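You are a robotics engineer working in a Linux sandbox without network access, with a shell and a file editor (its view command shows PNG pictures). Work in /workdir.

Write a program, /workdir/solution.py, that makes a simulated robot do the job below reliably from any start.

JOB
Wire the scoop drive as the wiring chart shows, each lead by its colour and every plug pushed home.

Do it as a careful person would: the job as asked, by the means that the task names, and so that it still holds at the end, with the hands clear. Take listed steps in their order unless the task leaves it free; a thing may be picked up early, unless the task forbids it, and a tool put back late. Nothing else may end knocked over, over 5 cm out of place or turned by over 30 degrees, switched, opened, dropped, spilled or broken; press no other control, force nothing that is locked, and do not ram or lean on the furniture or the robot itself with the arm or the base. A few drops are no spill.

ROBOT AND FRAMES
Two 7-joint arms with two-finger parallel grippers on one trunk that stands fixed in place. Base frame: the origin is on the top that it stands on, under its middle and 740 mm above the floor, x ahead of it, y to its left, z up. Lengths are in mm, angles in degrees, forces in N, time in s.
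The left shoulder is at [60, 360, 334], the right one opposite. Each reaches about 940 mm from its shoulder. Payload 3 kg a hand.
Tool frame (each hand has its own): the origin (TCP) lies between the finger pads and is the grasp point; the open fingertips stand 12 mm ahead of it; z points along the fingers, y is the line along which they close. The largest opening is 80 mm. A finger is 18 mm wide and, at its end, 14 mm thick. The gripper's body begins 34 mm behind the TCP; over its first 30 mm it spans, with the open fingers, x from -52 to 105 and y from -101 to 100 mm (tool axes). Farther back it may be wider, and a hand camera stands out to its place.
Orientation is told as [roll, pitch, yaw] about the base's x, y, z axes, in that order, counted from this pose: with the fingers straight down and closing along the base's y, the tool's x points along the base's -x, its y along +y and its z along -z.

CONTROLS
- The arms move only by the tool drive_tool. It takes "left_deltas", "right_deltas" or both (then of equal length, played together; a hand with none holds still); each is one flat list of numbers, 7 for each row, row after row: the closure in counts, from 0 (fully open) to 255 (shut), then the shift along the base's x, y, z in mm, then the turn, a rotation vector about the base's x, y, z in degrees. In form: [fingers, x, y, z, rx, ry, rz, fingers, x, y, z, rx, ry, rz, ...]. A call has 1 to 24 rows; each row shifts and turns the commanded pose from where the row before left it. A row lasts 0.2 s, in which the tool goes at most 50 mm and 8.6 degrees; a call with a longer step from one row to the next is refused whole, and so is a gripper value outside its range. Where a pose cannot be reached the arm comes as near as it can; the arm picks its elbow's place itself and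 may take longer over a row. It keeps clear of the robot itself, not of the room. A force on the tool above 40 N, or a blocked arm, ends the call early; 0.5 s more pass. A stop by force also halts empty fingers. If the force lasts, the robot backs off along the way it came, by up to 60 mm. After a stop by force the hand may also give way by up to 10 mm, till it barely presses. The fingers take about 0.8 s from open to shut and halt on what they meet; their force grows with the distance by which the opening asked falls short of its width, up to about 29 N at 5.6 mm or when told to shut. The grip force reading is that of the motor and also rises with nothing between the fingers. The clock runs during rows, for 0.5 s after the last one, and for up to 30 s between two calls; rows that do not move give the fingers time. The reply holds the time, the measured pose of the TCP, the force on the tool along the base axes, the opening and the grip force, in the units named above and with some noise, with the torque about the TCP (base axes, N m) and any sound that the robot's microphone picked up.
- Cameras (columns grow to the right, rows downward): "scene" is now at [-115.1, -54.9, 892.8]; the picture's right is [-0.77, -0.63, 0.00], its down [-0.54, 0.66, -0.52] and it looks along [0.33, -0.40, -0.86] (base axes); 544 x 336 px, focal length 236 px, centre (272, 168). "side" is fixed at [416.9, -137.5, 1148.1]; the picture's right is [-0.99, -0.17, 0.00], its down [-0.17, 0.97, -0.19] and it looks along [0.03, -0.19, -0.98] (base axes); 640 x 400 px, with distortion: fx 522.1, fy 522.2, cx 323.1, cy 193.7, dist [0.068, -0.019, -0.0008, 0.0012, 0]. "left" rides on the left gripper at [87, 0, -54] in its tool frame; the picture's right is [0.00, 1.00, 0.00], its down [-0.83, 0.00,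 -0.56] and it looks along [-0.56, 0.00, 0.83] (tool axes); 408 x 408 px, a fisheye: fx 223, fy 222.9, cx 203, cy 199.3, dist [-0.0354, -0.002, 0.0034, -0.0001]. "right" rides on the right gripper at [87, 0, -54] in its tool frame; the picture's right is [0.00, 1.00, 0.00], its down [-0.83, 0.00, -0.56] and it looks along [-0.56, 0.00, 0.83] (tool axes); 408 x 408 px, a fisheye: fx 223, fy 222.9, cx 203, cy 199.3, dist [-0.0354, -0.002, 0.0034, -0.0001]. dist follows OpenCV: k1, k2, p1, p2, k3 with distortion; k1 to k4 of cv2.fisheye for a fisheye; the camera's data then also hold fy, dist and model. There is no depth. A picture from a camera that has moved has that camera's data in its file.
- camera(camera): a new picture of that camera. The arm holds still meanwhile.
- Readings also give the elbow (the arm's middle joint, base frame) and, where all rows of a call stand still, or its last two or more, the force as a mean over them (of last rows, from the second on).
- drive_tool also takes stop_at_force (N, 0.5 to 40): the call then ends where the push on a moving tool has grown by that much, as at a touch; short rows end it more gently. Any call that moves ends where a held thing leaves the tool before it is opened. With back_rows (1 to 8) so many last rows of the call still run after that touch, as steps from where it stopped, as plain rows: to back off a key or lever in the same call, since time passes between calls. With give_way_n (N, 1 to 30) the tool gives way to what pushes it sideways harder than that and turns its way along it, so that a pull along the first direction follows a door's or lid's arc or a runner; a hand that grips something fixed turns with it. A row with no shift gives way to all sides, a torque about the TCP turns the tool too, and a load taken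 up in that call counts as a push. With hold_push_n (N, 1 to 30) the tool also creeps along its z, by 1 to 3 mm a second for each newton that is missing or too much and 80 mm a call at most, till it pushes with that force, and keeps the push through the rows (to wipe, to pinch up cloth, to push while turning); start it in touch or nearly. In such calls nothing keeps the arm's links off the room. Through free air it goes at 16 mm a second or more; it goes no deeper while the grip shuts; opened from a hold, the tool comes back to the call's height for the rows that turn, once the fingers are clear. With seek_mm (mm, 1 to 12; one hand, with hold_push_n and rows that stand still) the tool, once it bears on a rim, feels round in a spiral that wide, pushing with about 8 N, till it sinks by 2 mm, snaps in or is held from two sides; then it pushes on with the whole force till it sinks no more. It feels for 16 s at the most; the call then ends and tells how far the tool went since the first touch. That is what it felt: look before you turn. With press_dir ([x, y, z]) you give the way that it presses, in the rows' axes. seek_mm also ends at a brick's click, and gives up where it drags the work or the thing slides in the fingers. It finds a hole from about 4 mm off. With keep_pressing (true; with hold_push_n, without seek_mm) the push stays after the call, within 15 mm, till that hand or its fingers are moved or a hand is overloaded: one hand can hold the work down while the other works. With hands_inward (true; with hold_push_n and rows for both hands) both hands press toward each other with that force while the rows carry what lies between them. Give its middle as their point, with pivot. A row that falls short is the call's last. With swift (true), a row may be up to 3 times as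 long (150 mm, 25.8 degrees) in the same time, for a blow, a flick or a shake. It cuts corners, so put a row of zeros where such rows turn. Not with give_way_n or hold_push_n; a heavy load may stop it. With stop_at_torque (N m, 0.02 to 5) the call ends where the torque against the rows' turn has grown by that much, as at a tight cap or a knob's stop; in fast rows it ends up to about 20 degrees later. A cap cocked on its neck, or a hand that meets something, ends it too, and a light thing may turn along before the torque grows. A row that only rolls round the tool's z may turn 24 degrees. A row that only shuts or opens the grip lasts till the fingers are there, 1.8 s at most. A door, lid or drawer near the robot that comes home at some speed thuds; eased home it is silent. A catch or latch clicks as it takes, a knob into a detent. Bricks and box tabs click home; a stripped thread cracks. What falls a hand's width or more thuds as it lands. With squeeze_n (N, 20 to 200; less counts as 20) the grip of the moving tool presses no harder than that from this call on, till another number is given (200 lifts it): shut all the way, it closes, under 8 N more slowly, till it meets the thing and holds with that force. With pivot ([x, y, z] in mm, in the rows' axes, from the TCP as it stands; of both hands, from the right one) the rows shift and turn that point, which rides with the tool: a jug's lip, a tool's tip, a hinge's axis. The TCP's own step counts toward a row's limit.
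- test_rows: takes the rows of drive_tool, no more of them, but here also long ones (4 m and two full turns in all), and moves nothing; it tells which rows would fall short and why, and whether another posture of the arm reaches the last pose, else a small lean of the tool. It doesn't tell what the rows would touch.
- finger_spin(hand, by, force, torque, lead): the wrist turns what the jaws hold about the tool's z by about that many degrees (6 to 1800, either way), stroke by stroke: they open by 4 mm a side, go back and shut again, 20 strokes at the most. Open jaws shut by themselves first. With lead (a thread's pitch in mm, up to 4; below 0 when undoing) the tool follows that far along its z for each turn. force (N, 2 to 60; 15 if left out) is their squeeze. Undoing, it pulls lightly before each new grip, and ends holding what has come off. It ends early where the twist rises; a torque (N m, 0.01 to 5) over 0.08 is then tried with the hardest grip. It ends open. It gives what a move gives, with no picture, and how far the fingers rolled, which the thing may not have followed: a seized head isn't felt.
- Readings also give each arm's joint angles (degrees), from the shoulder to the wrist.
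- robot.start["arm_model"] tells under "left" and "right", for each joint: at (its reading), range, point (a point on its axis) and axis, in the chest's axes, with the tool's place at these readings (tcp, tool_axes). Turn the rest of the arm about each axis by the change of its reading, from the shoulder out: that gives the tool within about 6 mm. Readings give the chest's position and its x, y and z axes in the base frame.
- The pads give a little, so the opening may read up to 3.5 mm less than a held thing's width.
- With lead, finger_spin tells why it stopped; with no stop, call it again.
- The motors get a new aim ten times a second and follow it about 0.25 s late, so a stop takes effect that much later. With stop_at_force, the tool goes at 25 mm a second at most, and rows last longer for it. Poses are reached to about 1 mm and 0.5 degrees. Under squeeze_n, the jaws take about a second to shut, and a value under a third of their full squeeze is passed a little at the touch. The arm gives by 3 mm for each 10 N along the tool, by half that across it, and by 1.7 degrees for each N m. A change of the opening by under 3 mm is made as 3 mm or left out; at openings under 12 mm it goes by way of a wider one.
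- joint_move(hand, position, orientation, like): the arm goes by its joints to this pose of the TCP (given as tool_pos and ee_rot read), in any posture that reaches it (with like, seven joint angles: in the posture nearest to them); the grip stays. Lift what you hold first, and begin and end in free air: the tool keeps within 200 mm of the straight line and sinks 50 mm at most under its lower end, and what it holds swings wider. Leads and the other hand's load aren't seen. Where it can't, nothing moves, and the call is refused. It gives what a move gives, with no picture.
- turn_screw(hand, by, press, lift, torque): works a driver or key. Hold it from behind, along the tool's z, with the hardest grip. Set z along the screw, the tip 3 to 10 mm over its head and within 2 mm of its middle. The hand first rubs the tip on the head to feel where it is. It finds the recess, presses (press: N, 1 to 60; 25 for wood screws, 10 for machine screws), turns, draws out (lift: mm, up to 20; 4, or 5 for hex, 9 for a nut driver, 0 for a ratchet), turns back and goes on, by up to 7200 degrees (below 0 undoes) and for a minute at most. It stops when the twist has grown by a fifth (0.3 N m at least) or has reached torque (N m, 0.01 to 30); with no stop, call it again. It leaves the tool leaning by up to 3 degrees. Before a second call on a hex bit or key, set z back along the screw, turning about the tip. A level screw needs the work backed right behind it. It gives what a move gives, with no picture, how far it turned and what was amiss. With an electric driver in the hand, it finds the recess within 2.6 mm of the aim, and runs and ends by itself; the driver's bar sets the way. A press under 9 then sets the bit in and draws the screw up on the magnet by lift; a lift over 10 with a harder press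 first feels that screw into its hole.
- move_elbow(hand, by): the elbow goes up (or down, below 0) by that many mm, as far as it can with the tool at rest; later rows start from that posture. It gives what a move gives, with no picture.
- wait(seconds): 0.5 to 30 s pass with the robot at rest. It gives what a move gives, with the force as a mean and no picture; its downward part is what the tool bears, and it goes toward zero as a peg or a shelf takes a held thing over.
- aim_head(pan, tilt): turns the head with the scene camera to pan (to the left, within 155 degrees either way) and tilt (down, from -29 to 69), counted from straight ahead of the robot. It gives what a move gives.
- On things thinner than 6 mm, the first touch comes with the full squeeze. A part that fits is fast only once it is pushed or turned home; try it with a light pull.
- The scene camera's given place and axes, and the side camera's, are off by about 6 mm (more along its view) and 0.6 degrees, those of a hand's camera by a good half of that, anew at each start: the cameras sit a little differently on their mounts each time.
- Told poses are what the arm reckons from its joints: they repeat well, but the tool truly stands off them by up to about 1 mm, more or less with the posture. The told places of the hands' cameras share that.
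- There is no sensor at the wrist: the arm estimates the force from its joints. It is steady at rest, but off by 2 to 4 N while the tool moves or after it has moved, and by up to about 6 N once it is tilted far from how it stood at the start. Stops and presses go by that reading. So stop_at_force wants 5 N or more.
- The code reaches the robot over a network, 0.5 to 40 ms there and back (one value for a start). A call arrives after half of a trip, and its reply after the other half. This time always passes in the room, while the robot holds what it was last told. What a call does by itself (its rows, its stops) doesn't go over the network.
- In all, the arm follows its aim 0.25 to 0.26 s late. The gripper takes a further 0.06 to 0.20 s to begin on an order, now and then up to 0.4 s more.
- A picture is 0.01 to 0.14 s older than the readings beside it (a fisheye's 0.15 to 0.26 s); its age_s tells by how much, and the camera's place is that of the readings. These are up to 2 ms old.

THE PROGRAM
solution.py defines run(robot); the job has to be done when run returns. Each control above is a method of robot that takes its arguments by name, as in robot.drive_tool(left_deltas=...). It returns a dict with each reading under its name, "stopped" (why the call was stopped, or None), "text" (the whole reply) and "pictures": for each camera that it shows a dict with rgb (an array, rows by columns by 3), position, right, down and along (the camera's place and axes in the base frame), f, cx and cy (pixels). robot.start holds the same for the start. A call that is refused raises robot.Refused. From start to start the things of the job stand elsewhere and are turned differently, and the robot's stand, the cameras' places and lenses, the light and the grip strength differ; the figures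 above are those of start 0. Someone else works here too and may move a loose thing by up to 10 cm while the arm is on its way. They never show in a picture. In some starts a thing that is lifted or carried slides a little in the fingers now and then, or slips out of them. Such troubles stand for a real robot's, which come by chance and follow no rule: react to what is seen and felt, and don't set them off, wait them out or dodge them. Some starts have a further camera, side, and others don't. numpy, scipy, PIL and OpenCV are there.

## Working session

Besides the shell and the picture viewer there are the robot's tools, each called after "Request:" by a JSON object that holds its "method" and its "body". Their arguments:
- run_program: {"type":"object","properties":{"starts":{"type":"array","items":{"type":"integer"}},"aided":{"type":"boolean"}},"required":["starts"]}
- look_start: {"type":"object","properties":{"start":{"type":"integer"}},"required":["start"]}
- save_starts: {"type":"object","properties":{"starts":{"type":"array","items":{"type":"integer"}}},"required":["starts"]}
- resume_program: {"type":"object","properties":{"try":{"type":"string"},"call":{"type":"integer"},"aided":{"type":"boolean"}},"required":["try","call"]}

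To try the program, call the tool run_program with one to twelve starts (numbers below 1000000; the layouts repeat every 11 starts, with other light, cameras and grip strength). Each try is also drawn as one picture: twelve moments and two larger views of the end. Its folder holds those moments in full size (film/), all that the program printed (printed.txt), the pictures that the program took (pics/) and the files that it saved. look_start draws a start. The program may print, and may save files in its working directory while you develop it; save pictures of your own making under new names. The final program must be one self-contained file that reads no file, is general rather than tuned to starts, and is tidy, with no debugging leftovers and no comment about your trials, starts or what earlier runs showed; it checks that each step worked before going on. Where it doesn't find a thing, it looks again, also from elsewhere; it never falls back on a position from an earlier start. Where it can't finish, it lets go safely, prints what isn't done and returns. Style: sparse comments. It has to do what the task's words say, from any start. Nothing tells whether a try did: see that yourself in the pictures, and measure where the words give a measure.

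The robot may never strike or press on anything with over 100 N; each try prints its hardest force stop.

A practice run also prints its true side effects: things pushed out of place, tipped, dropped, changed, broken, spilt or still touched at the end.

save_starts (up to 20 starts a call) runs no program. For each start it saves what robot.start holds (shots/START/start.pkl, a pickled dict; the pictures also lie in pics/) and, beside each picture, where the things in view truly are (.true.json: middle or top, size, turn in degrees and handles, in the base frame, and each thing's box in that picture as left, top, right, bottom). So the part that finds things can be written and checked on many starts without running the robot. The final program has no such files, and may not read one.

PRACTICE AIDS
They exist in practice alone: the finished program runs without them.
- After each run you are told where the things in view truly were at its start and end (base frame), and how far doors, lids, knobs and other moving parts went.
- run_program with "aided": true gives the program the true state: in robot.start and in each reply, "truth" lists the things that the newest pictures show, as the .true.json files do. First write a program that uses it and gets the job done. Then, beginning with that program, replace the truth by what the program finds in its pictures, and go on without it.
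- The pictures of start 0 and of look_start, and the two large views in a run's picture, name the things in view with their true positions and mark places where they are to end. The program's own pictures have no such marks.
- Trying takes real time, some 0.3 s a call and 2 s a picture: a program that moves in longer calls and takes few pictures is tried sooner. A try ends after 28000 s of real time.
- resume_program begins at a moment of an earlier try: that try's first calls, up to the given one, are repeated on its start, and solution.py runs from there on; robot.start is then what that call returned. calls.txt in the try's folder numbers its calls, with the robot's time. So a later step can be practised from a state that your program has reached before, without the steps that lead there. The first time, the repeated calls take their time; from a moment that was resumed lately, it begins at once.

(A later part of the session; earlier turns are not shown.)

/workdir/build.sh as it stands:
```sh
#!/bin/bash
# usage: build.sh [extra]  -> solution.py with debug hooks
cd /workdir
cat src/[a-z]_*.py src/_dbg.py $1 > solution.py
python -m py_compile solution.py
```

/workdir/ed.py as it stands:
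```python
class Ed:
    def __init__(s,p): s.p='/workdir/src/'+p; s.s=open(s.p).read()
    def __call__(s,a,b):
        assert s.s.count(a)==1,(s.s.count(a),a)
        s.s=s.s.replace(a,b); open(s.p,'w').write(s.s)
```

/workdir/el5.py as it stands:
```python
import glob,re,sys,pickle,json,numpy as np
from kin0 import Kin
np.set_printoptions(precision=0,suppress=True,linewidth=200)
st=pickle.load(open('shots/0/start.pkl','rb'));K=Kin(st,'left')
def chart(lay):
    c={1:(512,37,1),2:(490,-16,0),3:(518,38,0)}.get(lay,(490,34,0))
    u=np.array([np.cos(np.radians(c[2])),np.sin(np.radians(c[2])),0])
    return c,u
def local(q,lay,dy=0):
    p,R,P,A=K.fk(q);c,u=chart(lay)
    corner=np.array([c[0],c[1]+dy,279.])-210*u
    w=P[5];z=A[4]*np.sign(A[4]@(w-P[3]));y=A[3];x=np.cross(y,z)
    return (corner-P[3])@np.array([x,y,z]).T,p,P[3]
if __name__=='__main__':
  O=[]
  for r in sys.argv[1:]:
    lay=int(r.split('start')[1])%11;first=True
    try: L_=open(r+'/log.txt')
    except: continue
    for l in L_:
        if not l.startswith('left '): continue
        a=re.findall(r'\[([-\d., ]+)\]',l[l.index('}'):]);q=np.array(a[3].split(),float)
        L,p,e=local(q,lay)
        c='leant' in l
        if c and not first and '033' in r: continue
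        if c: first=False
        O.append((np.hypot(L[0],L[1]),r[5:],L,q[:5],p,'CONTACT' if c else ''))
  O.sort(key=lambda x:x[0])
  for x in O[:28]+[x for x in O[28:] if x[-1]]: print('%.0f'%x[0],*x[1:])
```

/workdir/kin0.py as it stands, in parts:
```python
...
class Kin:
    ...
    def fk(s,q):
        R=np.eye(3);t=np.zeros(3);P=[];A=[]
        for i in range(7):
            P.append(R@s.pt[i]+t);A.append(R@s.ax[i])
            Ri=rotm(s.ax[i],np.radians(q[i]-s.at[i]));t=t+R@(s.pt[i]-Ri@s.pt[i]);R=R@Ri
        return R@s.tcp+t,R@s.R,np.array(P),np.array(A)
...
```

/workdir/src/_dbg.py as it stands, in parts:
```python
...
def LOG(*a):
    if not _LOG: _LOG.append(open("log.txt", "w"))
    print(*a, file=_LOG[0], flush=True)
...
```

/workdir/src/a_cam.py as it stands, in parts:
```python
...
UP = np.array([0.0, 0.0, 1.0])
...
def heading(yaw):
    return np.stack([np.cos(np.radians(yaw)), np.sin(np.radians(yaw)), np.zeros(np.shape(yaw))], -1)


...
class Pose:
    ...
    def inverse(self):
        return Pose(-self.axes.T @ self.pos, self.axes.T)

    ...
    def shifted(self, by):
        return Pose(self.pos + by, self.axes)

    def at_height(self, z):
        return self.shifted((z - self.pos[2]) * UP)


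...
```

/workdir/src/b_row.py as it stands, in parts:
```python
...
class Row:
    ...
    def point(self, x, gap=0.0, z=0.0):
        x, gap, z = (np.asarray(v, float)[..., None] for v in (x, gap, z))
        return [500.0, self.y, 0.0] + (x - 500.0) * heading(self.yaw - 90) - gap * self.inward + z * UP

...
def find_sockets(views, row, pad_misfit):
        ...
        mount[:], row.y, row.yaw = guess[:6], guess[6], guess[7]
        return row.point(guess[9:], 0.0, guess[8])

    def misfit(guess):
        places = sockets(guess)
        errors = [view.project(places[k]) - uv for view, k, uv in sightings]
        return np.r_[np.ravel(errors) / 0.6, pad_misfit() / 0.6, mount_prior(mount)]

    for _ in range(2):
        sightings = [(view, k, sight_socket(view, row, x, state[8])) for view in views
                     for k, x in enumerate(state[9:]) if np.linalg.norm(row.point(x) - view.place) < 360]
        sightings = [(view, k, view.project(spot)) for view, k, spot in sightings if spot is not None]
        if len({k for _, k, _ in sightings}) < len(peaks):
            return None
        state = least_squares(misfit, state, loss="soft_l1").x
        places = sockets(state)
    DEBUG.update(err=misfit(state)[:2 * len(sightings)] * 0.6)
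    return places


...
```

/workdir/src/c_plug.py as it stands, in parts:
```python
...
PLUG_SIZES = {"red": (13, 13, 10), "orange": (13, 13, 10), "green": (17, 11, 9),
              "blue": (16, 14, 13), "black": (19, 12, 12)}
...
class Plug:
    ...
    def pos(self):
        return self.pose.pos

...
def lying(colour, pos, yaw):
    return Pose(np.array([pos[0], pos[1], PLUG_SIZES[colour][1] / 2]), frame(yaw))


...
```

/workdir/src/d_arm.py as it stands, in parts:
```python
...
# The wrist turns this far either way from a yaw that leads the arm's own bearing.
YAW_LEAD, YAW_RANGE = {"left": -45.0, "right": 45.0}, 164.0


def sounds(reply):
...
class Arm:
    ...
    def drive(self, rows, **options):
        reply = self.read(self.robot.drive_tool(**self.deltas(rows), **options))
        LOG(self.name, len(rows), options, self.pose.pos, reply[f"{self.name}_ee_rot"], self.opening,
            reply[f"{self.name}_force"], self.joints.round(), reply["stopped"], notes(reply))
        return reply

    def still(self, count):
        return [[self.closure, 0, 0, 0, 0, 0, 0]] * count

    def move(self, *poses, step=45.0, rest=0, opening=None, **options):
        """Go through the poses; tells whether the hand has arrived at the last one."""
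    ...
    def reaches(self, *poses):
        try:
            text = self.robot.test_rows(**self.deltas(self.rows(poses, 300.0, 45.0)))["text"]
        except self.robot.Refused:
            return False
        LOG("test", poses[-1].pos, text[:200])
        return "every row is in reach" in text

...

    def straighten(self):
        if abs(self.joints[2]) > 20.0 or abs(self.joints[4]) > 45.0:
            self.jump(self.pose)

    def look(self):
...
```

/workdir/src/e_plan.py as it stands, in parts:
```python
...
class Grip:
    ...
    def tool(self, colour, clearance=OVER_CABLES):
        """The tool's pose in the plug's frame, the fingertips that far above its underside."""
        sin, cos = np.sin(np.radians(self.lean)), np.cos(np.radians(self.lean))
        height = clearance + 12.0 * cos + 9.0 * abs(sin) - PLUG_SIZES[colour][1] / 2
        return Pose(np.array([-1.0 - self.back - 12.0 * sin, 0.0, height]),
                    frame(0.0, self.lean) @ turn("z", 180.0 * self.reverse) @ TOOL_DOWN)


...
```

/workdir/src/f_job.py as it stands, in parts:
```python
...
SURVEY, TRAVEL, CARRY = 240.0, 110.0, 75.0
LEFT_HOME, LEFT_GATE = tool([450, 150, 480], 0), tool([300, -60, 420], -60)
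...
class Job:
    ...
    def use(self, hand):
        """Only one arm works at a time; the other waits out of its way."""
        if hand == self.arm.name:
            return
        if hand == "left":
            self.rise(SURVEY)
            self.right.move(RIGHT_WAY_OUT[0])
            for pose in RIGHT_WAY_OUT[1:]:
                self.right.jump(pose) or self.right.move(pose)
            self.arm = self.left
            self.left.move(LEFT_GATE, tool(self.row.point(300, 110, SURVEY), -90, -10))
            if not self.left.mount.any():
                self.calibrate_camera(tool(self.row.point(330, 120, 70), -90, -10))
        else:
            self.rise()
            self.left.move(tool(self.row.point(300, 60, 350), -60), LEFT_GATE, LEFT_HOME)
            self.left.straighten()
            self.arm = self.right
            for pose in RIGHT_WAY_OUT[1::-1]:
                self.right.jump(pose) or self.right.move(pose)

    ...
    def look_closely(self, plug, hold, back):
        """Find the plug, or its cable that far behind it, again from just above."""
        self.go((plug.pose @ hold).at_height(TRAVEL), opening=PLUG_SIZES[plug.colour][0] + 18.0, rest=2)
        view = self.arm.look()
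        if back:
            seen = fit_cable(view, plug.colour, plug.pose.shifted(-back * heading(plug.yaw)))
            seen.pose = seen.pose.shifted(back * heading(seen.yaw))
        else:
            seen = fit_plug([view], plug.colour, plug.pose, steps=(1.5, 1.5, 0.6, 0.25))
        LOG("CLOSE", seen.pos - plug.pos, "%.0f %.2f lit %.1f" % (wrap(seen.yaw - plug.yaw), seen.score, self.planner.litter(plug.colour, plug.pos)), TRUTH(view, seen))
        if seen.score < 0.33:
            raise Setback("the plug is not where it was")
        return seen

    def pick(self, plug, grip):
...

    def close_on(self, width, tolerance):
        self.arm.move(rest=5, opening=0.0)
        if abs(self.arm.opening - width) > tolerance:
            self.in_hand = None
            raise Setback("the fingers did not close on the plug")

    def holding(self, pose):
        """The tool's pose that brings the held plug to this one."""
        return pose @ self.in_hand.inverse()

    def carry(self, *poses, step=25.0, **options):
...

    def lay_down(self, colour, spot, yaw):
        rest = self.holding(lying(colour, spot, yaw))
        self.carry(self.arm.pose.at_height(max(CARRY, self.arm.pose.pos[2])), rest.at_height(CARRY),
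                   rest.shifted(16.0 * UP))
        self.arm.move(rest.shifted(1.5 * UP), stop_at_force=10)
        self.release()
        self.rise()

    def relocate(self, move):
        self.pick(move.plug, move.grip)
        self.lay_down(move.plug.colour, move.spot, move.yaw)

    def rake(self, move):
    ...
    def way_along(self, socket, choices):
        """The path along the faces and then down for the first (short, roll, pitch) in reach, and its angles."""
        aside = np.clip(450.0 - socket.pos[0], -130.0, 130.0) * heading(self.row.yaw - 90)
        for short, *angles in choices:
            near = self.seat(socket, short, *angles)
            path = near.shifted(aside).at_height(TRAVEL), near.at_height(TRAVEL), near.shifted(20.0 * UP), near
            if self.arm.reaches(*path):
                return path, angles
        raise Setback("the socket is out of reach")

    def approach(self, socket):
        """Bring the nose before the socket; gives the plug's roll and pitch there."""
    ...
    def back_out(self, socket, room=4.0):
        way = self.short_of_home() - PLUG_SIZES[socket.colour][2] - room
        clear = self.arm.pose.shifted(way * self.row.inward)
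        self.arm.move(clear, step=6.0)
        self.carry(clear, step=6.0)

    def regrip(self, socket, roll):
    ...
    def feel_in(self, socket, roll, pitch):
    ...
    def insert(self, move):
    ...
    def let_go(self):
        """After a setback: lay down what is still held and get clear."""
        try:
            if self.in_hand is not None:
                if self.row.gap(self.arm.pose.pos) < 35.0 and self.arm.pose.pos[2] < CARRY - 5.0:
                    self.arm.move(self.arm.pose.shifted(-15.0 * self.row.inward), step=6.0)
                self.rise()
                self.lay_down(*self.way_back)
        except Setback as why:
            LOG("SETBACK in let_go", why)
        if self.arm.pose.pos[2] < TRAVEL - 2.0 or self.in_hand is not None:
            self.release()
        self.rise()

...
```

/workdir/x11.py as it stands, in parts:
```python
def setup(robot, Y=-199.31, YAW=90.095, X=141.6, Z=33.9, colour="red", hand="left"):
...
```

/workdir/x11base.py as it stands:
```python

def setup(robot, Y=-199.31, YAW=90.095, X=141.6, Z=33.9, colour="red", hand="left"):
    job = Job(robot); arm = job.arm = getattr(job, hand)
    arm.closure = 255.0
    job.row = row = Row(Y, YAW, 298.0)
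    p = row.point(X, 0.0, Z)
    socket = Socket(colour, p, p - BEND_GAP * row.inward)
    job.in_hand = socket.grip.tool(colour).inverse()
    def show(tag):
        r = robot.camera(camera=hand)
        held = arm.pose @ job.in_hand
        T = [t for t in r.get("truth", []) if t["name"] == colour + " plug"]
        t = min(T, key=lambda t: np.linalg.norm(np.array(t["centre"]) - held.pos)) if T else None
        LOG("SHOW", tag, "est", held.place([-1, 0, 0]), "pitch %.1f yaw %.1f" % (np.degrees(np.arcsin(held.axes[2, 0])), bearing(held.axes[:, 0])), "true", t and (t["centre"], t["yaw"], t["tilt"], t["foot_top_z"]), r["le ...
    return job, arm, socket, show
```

```bash
cd /workdir && python - <<'E'
from ed import Ed
rep=Ed('f_job.py')
rep('''    def close_on(self, width, tolerance):''','''    def level(self, colour):
        """A stiff cable can lift a plug's tail; a press on the table turns it level in the fingers."""
        z0 = self.arm.pose.pos[2]
        self.arm.drive(self.arm.still(7), hold_push_n=21.0, press_dir=(-UP).tolist())
        hold = self.in_hand.inverse()
        self.in_hand = hold.at_height(self.arm.pose.pos[2] - PLUG_SIZES[colour][1] / 2).inverse()
        LOG("LEVEL", "%.1f %.1f" % (z0 - self.arm.pose.pos[2], hold.pos[2] - self.in_hand.inverse().pos[2]))
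        self.arm.move(self.arm.pose.shifted(30.0 * UP), step=15.0)

    def close_on(self, width, tolerance):''')
rep('''        self.pick(move.plug, move.grip)
        self.carry(self.arm.pose.at_height(CARRY), self.holding''','''        self.pick(move.plug, move.grip)
        self.level(colour)
        self.carry(self.arm.pose.at_height(CARRY), self.holding''')
E
cat x11base.py > x11.py; cat >> x11.py <<'E'
def run(robot):
    job, arm, socket, show = setup(robot)
    arm.move(rest=5, opening=0.0); show("closed")
    job.level("red"); show("level")
    job.carry(arm.pose.at_height(CARRY), job.holding(lying("red", job.row.point(312, 120), 171)).at_height(CARRY))
    a = job.approach(socket); show("near")
    try:
        job.feel_in(socket, *a)
    except Setback as e:
        LOG(e)
    show("end")
E
./build.sh x11.py
```

```text
(no output)
```

Request:
{"method": "resume_program", "body": {"try": "runs/034_start112", "call": 73, "aided": true}}

```text
start 112: the program ran to its end; ended at 166 s after 17 calls; force stops 0; side effects: wd red lead a is still touched; picture: runs/039_start112/film.png
truly, at the start (base frame, mm): red lead middle [285.0, -449.0, 4.0]; red plug middle [129.0, -461.0, 7.0], turned 92.0 degrees; red plug middle [443.0, -456.0, 7.0], turned -94.0 degrees; orange lead middle [300.0, -263.0, 3.0]; orange plug middle [144.0, -273.0, 7.0], turned 94.0 degrees; orange plug middle [456.0, -250.0, 7.0], turned -85.0 degrees; black lead middle [672.0, -296.0, 7.0]; black plug middle [493.0, -269.0, 6.0], turned 72.0 degrees; black plug middle [849.0, -274.0, 7.0], turned -76.0 degrees; green lead middle [578.0, -329.0, 5.0]; green plug middle [395.0, -336.0, 6.0], turned 86.0 degrees; green plug middle [762.0, -310.0, 6.0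], turned -87.0 degrees; blue lead middle [532.0, -448.0, 3.0]; blue plug middle [305.0, -464.0, 7.0], turned 93.0 degrees; blue plug middle [760.0, -438.0, 7.0], turned -86.0 degrees; wiring chart middle [490.0, -16.0, 140.0], turned 0.0 degrees
truly, at the end (base frame, mm): red lead middle [217.0, -336.0, 14.0]; red plug middle [354.0, -394.0, 7.0], turned -92.0 degrees; orange lead middle [300.0, -263.0, 3.0]; orange plug middle [144.0, -273.0, 7.0], turned 94.0 degrees; orange plug middle [456.0, -250.0, 7.0], turned -85.0 degrees; black lead middle [672.0, -296.0, 7.0]; black plug middle [493.0, -269.0, 6.0], turned 72.0 degrees; black plug middle [849.0, -274.0, 7.0], turned -76.0 degrees; green lead middle [578.0, -329.0, 5.0]; green plug middle [394.0, -336.0, 6.0], turned 86.0 degrees; green plug middle [762.0, -310.0, 6.0], turned -87.0 degrees; blue lead middle [531.0, -450.0, 3.0]; blue plug middle [303.0, -464.0, 7.0], turned 93.0 degrees; blue plug middle [760.0, -438.0, 7.0], turned -87.0 degrees; stapler arm middle [9.0, 110.0, 41.0], turned to -0.0 degrees (shut 0.0, open 9.0); stapler middle [10.0, 110.0, 16.0], turned 160.0 degrees
truly, parts that move: stapler arm turns from 0 (shut) to 9 (open) degrees: -0 at the start, -0 to -0 on the way, -0 at the end
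```

```bash
cd /workdir && sed "s/'press_dir': \[[^]]*\],\?//" runs/039_start112/log.txt | cut -c1-220
```

```text
left 5 {} [ 316.1 -342.6   17.3] [0.1, 8.0, -5.6] 12.2 [-0.7, -0.2, 1.5] [ 50.  68.  30.  63. -25.  58.  72.] None t=151 
SHOW closed est [ 314.4 -342.4    6.2] pitch 0.0 yaw 174.4 true ([312.0, -343.0, 8.0], 85.0, 83, [-1.0, 17.0]) 
left 7 {'hold_push_n': 21.0, } [ 317.3 -343.9   14.4] [-0.2, 8.1, -5.7] 12.2 [-1.2, 5.2, 21.0] [ 50.  69.  30.  63. -25.  58.  72.] None t=153 
LEVEL 2.9 3.2
left 2 {} [ 315.1 -342.9   32.6] [-0.1, 8.2, -5.7] 12.2 [-0.4, -1.0, -0.3] [ 50.  67.  30.  65. -24.  59.  72.] None t=154 
SHOW level est [ 313.4 -342.7   24.7] pitch 0.2 yaw 174.3 true ([311.0, -343.0, 25.0], 84.0, 90, [18.0, 31.0]) 
left 3 {} [ 314.6 -319.6   75.7] [-0.2, 8.0, -9.0] 12.2 [1.0, 1.1, -0.5] [ 46.  58.  32.  76. -24.  58.  70.] None t=155 
test [ 141.7 -241.9   40. ] left hand would fall short: row 1, 2, 3 (row 1: the arm would meet the robot's body; short by 9.0 mm and 4.0 degrees; no clear posture reaches the last pose from here; it does with the tool tu
test [ 141.7 -239.9   40.1] left hand would fall short: row 3, 4, 5 (row 3: the arm would meet the robot's body; short by 57.0 mm and 0.0 degrees; no clear posture reaches the last pose from here; it does with the tool t
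test [ 141.7 -232.9   40.4] left hand would fall short: row 3, 4, 5 (row 3: the arm would meet the robot's body; short by 30.0 mm and 0.0 degrees; no clear posture reaches the last pose from here; it does with the tool t
test [ 143.2 -231.7   41.1] left hand would fall short: row 4, 5, 6 (row 4: the arm would meet the robot's body; short by 4.0 mm and 0.0 degrees; no clear posture reaches the last pose from here; it does with the tool tu
test [ 144.4 -230.6   41.3] every row is in reach
left 20 {} [ 143.5 -230.8   62.2] [-20.0, 7.5, -92.4] 12.2 [0.5, -0.9, 1.0] [ 30.  56.  53. 105. -32.  55.   5.] None t=160 
left 3 {} [ 144.9 -230.6   41. ] [-20.0, 7.5, -92.4] 12.2 [-0.5, 0.8, 0.1] [ 31.  58.  52. 104. -33.  53.   4.] None t=161 
ANGLES [20, 0]
SHOW near est [ 142.2 -228.9   33.6] pitch -0.0 yaw 90.3 true ([354.0, -392.0, 7.0], -85.0, 90, [0.0, 13.0]) 
left 1 {} [ 144.3 -228.4   42.1] [-20.0, 7.5, -92.9] 12.2 [0.5, 1.1, 0.3] [ 31.  58.  52. 104. -33.  54.   4.] None t=162 
left 10 {'hold_push_n': 26.0,  'seek_mm': 4} [ 143.6 -217.6   42.9] [-19.8, 4.3, -92.1] 12.2 [0.4, -1.5, -0.5] [ 28.  56.  52. 110. -34.  48.   4.] stopped in row 10 (left hand): it sank and bears again, or is held from 
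PUSH 26.0 4 2.5 t=166 the left tool went since the first touch: [0.0, 7.7, 0.9] | heard: snap | stopped in row 10 (left hand):
SHOW end est [ 140.9 -216.4   35.4] pitch -3.2 yaw 90.6 true ([354.0, -394.0, 7.0], -92.0, 90, [0.0, 13.0]) 
```

```bash
cd /workdir && cat > el6.py <<'E'
import sys,re,numpy as np
from el5 import *
from scipy.optimize import least_squares
from scipy.spatial.transform import Rotation as Rot
def seg(p,a,b):
    a,b=np.array(a,float),np.array(b,float);t=(((p-a)@(b-a))/((b-a)@(b-a))).clip(0,1)
    return np.linalg.norm(p-a-t[:,None]*(b-a),axis=1)
def clear(q,lay):
    p,R,P,A=K.fk(q);c,u=chart(lay)
    cor=np.array([c[0],c[1],279.])-210*u
    pts=np.vstack([cor+np.arange(0,420,10.)[:,None]*u, cor+np.arange(0,1,.05)[:,None]*np.array([0,-82,-279])])
    w=P[5];z=A[4]*np.sign(A[4]@(w-P[3]));y=A[3];x=np.cross(y,z)
    L=(pts-P[3])@np.array([x,y,z]).T
    return min((seg(L,(0,-60,0),(0,60,0))-55).min(),(seg(L,(0,60,0),(-82,0,95))-58).min(),(seg(L,(-82,0,95),(-82,0,384))-55).min())
if __name__=='__main__' and len(sys.argv)>1:
  O=[]
  for r in sys.argv[1:]:
    lay=int(r.split('start')[1])%11;o=[]
    try: L_=open(r+'/log.txt')
    except: continue
    for l in L_:
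        if not l.startswith('left '): continue
        a=re.findall(r'\[([-\d., ]+)\]',l[l.index('}'):]);q=np.array(a[3].split(),float)
        o.append((clear(q,lay),r[5:],'L%d'%lay,q[:5],a[0],'CONTACT' if 'leant' in l else ''))
    if o: O+=[min(o,key=lambda x:x[0])]+[x for x in o if x[-1]][:2]
  O.sort(key=lambda x:x[0])
  for x in O[:22]+[x for x in O[22:] if x[-1]]: print('%.0f'%x[0],*x[1:])
elif __name__=='__main__':
  TD=np.diag([-1.,1,-1])
  for lay,face in((0,-150),(2,-200)):
    for q3 in (0,10,20,30):
      print('layout',lay,'q3',q3)
      for s in (740,760,785):
        row=[]
        for x in (280,310,340,380,420,460,500):
          y=360-np.sqrt(s*s-(x-60)**2)
          R=Rot.from_euler('y',8,degrees=True).as_matrix()@TD
          p=np.array([x,y,222.])+210*R[:,2]
          def f(v):
            a,B,_,_=K.fk(np.r_[v[:2],q3,v[2:]]);return np.r_[a-p,200*Rot.from_matrix(B@R.T).as_rotvec()]
          v=least_squares(f,[60,65,60,0,55,70]).x
          row.append(clear(np.r_[v[:2],q3,v[2:]],lay))
        print('  ',s,np.array(row))
E
python el6.py runs/02[5-9]_start* runs/03[345]_*; python el6.py
```

```text
-10 034_start112 L2 [ 51.  81.  44.  46. -57.]  350.6 -374.4   16.9 CONTACT
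-10 034_start112 L2 [ 51.  81.  44.  46. -57.]  350.6 -374.4   16.9 CONTACT
6 034_start114 L4 [ 48.  74.  39.  59. -53.]  344.  -371.7   22.3 CONTACT
6 034_start114 L4 [ 48.  74.  39.  59. -53.]  344.  -371.7   22.3 CONTACT
8 035_start114 L4 [ 57.  76.  40.  37. -45.]  337.9 -373.8  105.9 CONTACT
8 035_start114 L4 [ 57.  76.  40.  37. -45.]  337.9 -373.8  105.9 CONTACT
8 025_start2 L2 [ 27.  56.  52. 110. -32.]  146.3 -222.1   47.9 
8 034_start112 L2 [ 50.  78.  45.  49. -57.]  350.7 -374.5   39.9 CONTACT
9 033_start107 L8 [ 40.  79.  72.  56. -69.]  292.  -349.9  125.9 CONTACT
13 029_start101 L2 [ 29.  54.  50. 111. -30.]  144.5 -221.6   48.  
13 026_start4 L4 [ 54.  72.  29.  58. -42.]  341.  -375.1   17.9 
16 035_start114 L4 [ 56.  74.  41.  38. -45.]  336.3 -372.1  114.9 CONTACT
19 027_start4 L4 [ 54.  71.  28.  59. -41.]  344.8 -372.    18.1 
19 028_start4 L4 [ 52.  71.  29.  60. -42.]  349.4 -368.2   17.5 
22 033_start107 L8 [ 38.  77.  72.  60. -68.]  296.9 -333.1  139.9 CONTACT
23 034_start113 L3 [ 54.  72.  30.  58. -43.]  323.3 -381.4   17.7 
23 025_start0 L0 [ 54.  70.  28.  62. -41.]  331.7 -369.4   16.6 
24 033_start107 L8 [ 54.  71.  36.  53. -37.]  295.1 -422.3   85.3 CONTACT
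24 034_start121 L0 [ 54.  70.  28.  61. -41.]  328.4 -373.4   17.8 
25 034_start114 L4 [ 46.  71.  39.  63. -53.]  343.9 -367.4   34.3 CONTACT
28 029_start107 L8 [53. 72.  6. 49. -1.]  473.3 -282.7   17.9 
29 029_start110 L0 [ 53.  69.  29.  63. -43.]  331.8 -367.4   17.7 
layout 0 q3 0
   740 [106. 100.  95.  90.  86.  76.  62.]
   760 [85. 79. 74. 69. 66. 66. 64.]
   785 [49. 43. 37. 31. 27. 28. 30.]
layout 0 q3 10
   740 [88. 84. 81. 80. 77. 65. 51.]
   760 [67. 63. 60. 58. 59. 61. 53.]
   785 [35. 29. 24. 20. 20. 23. 27.]
layout 0 q3 20
   740 [70. 68. 68. 70. 64. 52. 38.]
   760 [49. 47. 46. 48. 51. 53. 41.]
   785 [20. 14. 10.  8. 12. 16. 21.]
layout 0 q3 30
   740 [51. 52. 54. 57. 49. 37. 23.]
   760 [30. 30. 32. 36. 40. 38. 26.]
   785 [ 4. -2. -5. -3.  2.  8. 14.]
layout 2 q3 0
   740 [100.  86.  74.  61.  51.  39.  25.]
   760 [91. 84. 74. 60. 51. 41. 29.]
   785 [61. 53. 46. 38. 35. 31. 22.]
layout 2 q3 10
   740 [83. 71. 62. 52. 42. 29. 15.]
   760 [75. 69. 61. 52. 43. 32. 20.]
   785 [46. 40. 34. 30. 30. 24. 15.]
layout 2 q3 20
   740 [66. 57. 50. 41. 31. 18.  4.]
   760 [58. 55. 49. 41. 32. 22.  9.]
   785 [31. 25. 22. 22. 23. 15.  6.]
layout 2 q3 30
   740 [49. 43. 37. 28. 18.  5. -9.]
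   760 [41. 41. 36. 28. 19.  9. -3.]
   785 [15. 11. 10. 14. 11.  4. -5.]
```

```bash
cd /workdir && python - <<'E'
from ed import Ed
rep=Ed('d_arm.py')
rep('''    def straighten(self):
        if abs(self.joints[2]) > 20.0 or abs(self.joints[4]) > 45.0:
''','''    def straighten(self):
        """Undo the elbow's drift: swung out, it costs reach, and the left one comes down on the chart."""
        if abs(self.joints[2]) > MOST_SWING[self.name] or abs(self.joints[4]) > 45.0:
''')
rep('''YAW_LEAD, YAW_RANGE = {"left": -45.0, "right": 45.0}, 164.0
''','''YAW_LEAD, YAW_RANGE = {"left": -45.0, "right": 45.0}, 164.0
MOST_SWING = {"left": 10.0, "right": 20.0}
''')
rep=Ed('f_job.py')
rep('''            self.left.move(LEFT_GATE, tool(self.row.point(300, 110, SURVEY), -90, -10))
''','''            self.left.move(LEFT_GATE, tool(self.row.point(300, 110, SURVEY), -90, -10))
            self.left.straighten()
''')
rep('''opening=PLUG_SIZES[plug.colour][0] + 18.0, rest=2)
''','''opening=PLUG_SIZES[plug.colour][0] + 18.0, rest=2)
        if self.arm is self.left:
            self.left.straighten()
''')
rep('''        self.carry(self.arm.pose.at_height(max(CARRY, self.arm.pose.pos[2])), rest.at_height(CARRY),
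                   rest.shifted(16.0 * UP))
''','''        path = [self.arm.pose.at_height(max(CARRY, self.arm.pose.pos[2])), rest.at_height(CARRY)]
        if self.arm is self.left and not self.arm.reaches(*path):
            path.insert(1, self.aside(path[0]))
        self.carry(*path, rest.shifted(16.0 * UP))
''')
rep('''    def lay_down(self, colour, spot, yaw):''','''    def aside(self, pose):
        """The pose moved along the row, towards its middle."""
        return pose.shifted(np.clip(450.0 - pose.pos[0], -130.0, 130.0) * heading(self.row.yaw - 90))

    def lay_down(self, colour, spot, yaw):''')
rep('''        aside = np.clip(450.0 - socket.pos[0], -130.0, 130.0) * heading(self.row.yaw - 90)
''','')
rep('near.shifted(aside).at_height(TRAVEL)','self.aside(near).at_height(TRAVEL)')
rep('''        self.arm.move(clear, step=6.0)
        self.carry(clear, step=6.0)
''','''        for _ in range(2):
            if self.arm.move(clear, step=6.0):
                break
        self.carry(clear, step=6.0)
''')
rep('''            LOG("SETBACK in let_go", why)
''','''            LOG("SETBACK in let_go", why)
            if self.in_hand is not None:
                self.arm.move(self.arm.pose.at_height(25.0), stop_at_force=10)
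''')
E
./build.sh
```

```text
(no output)
```

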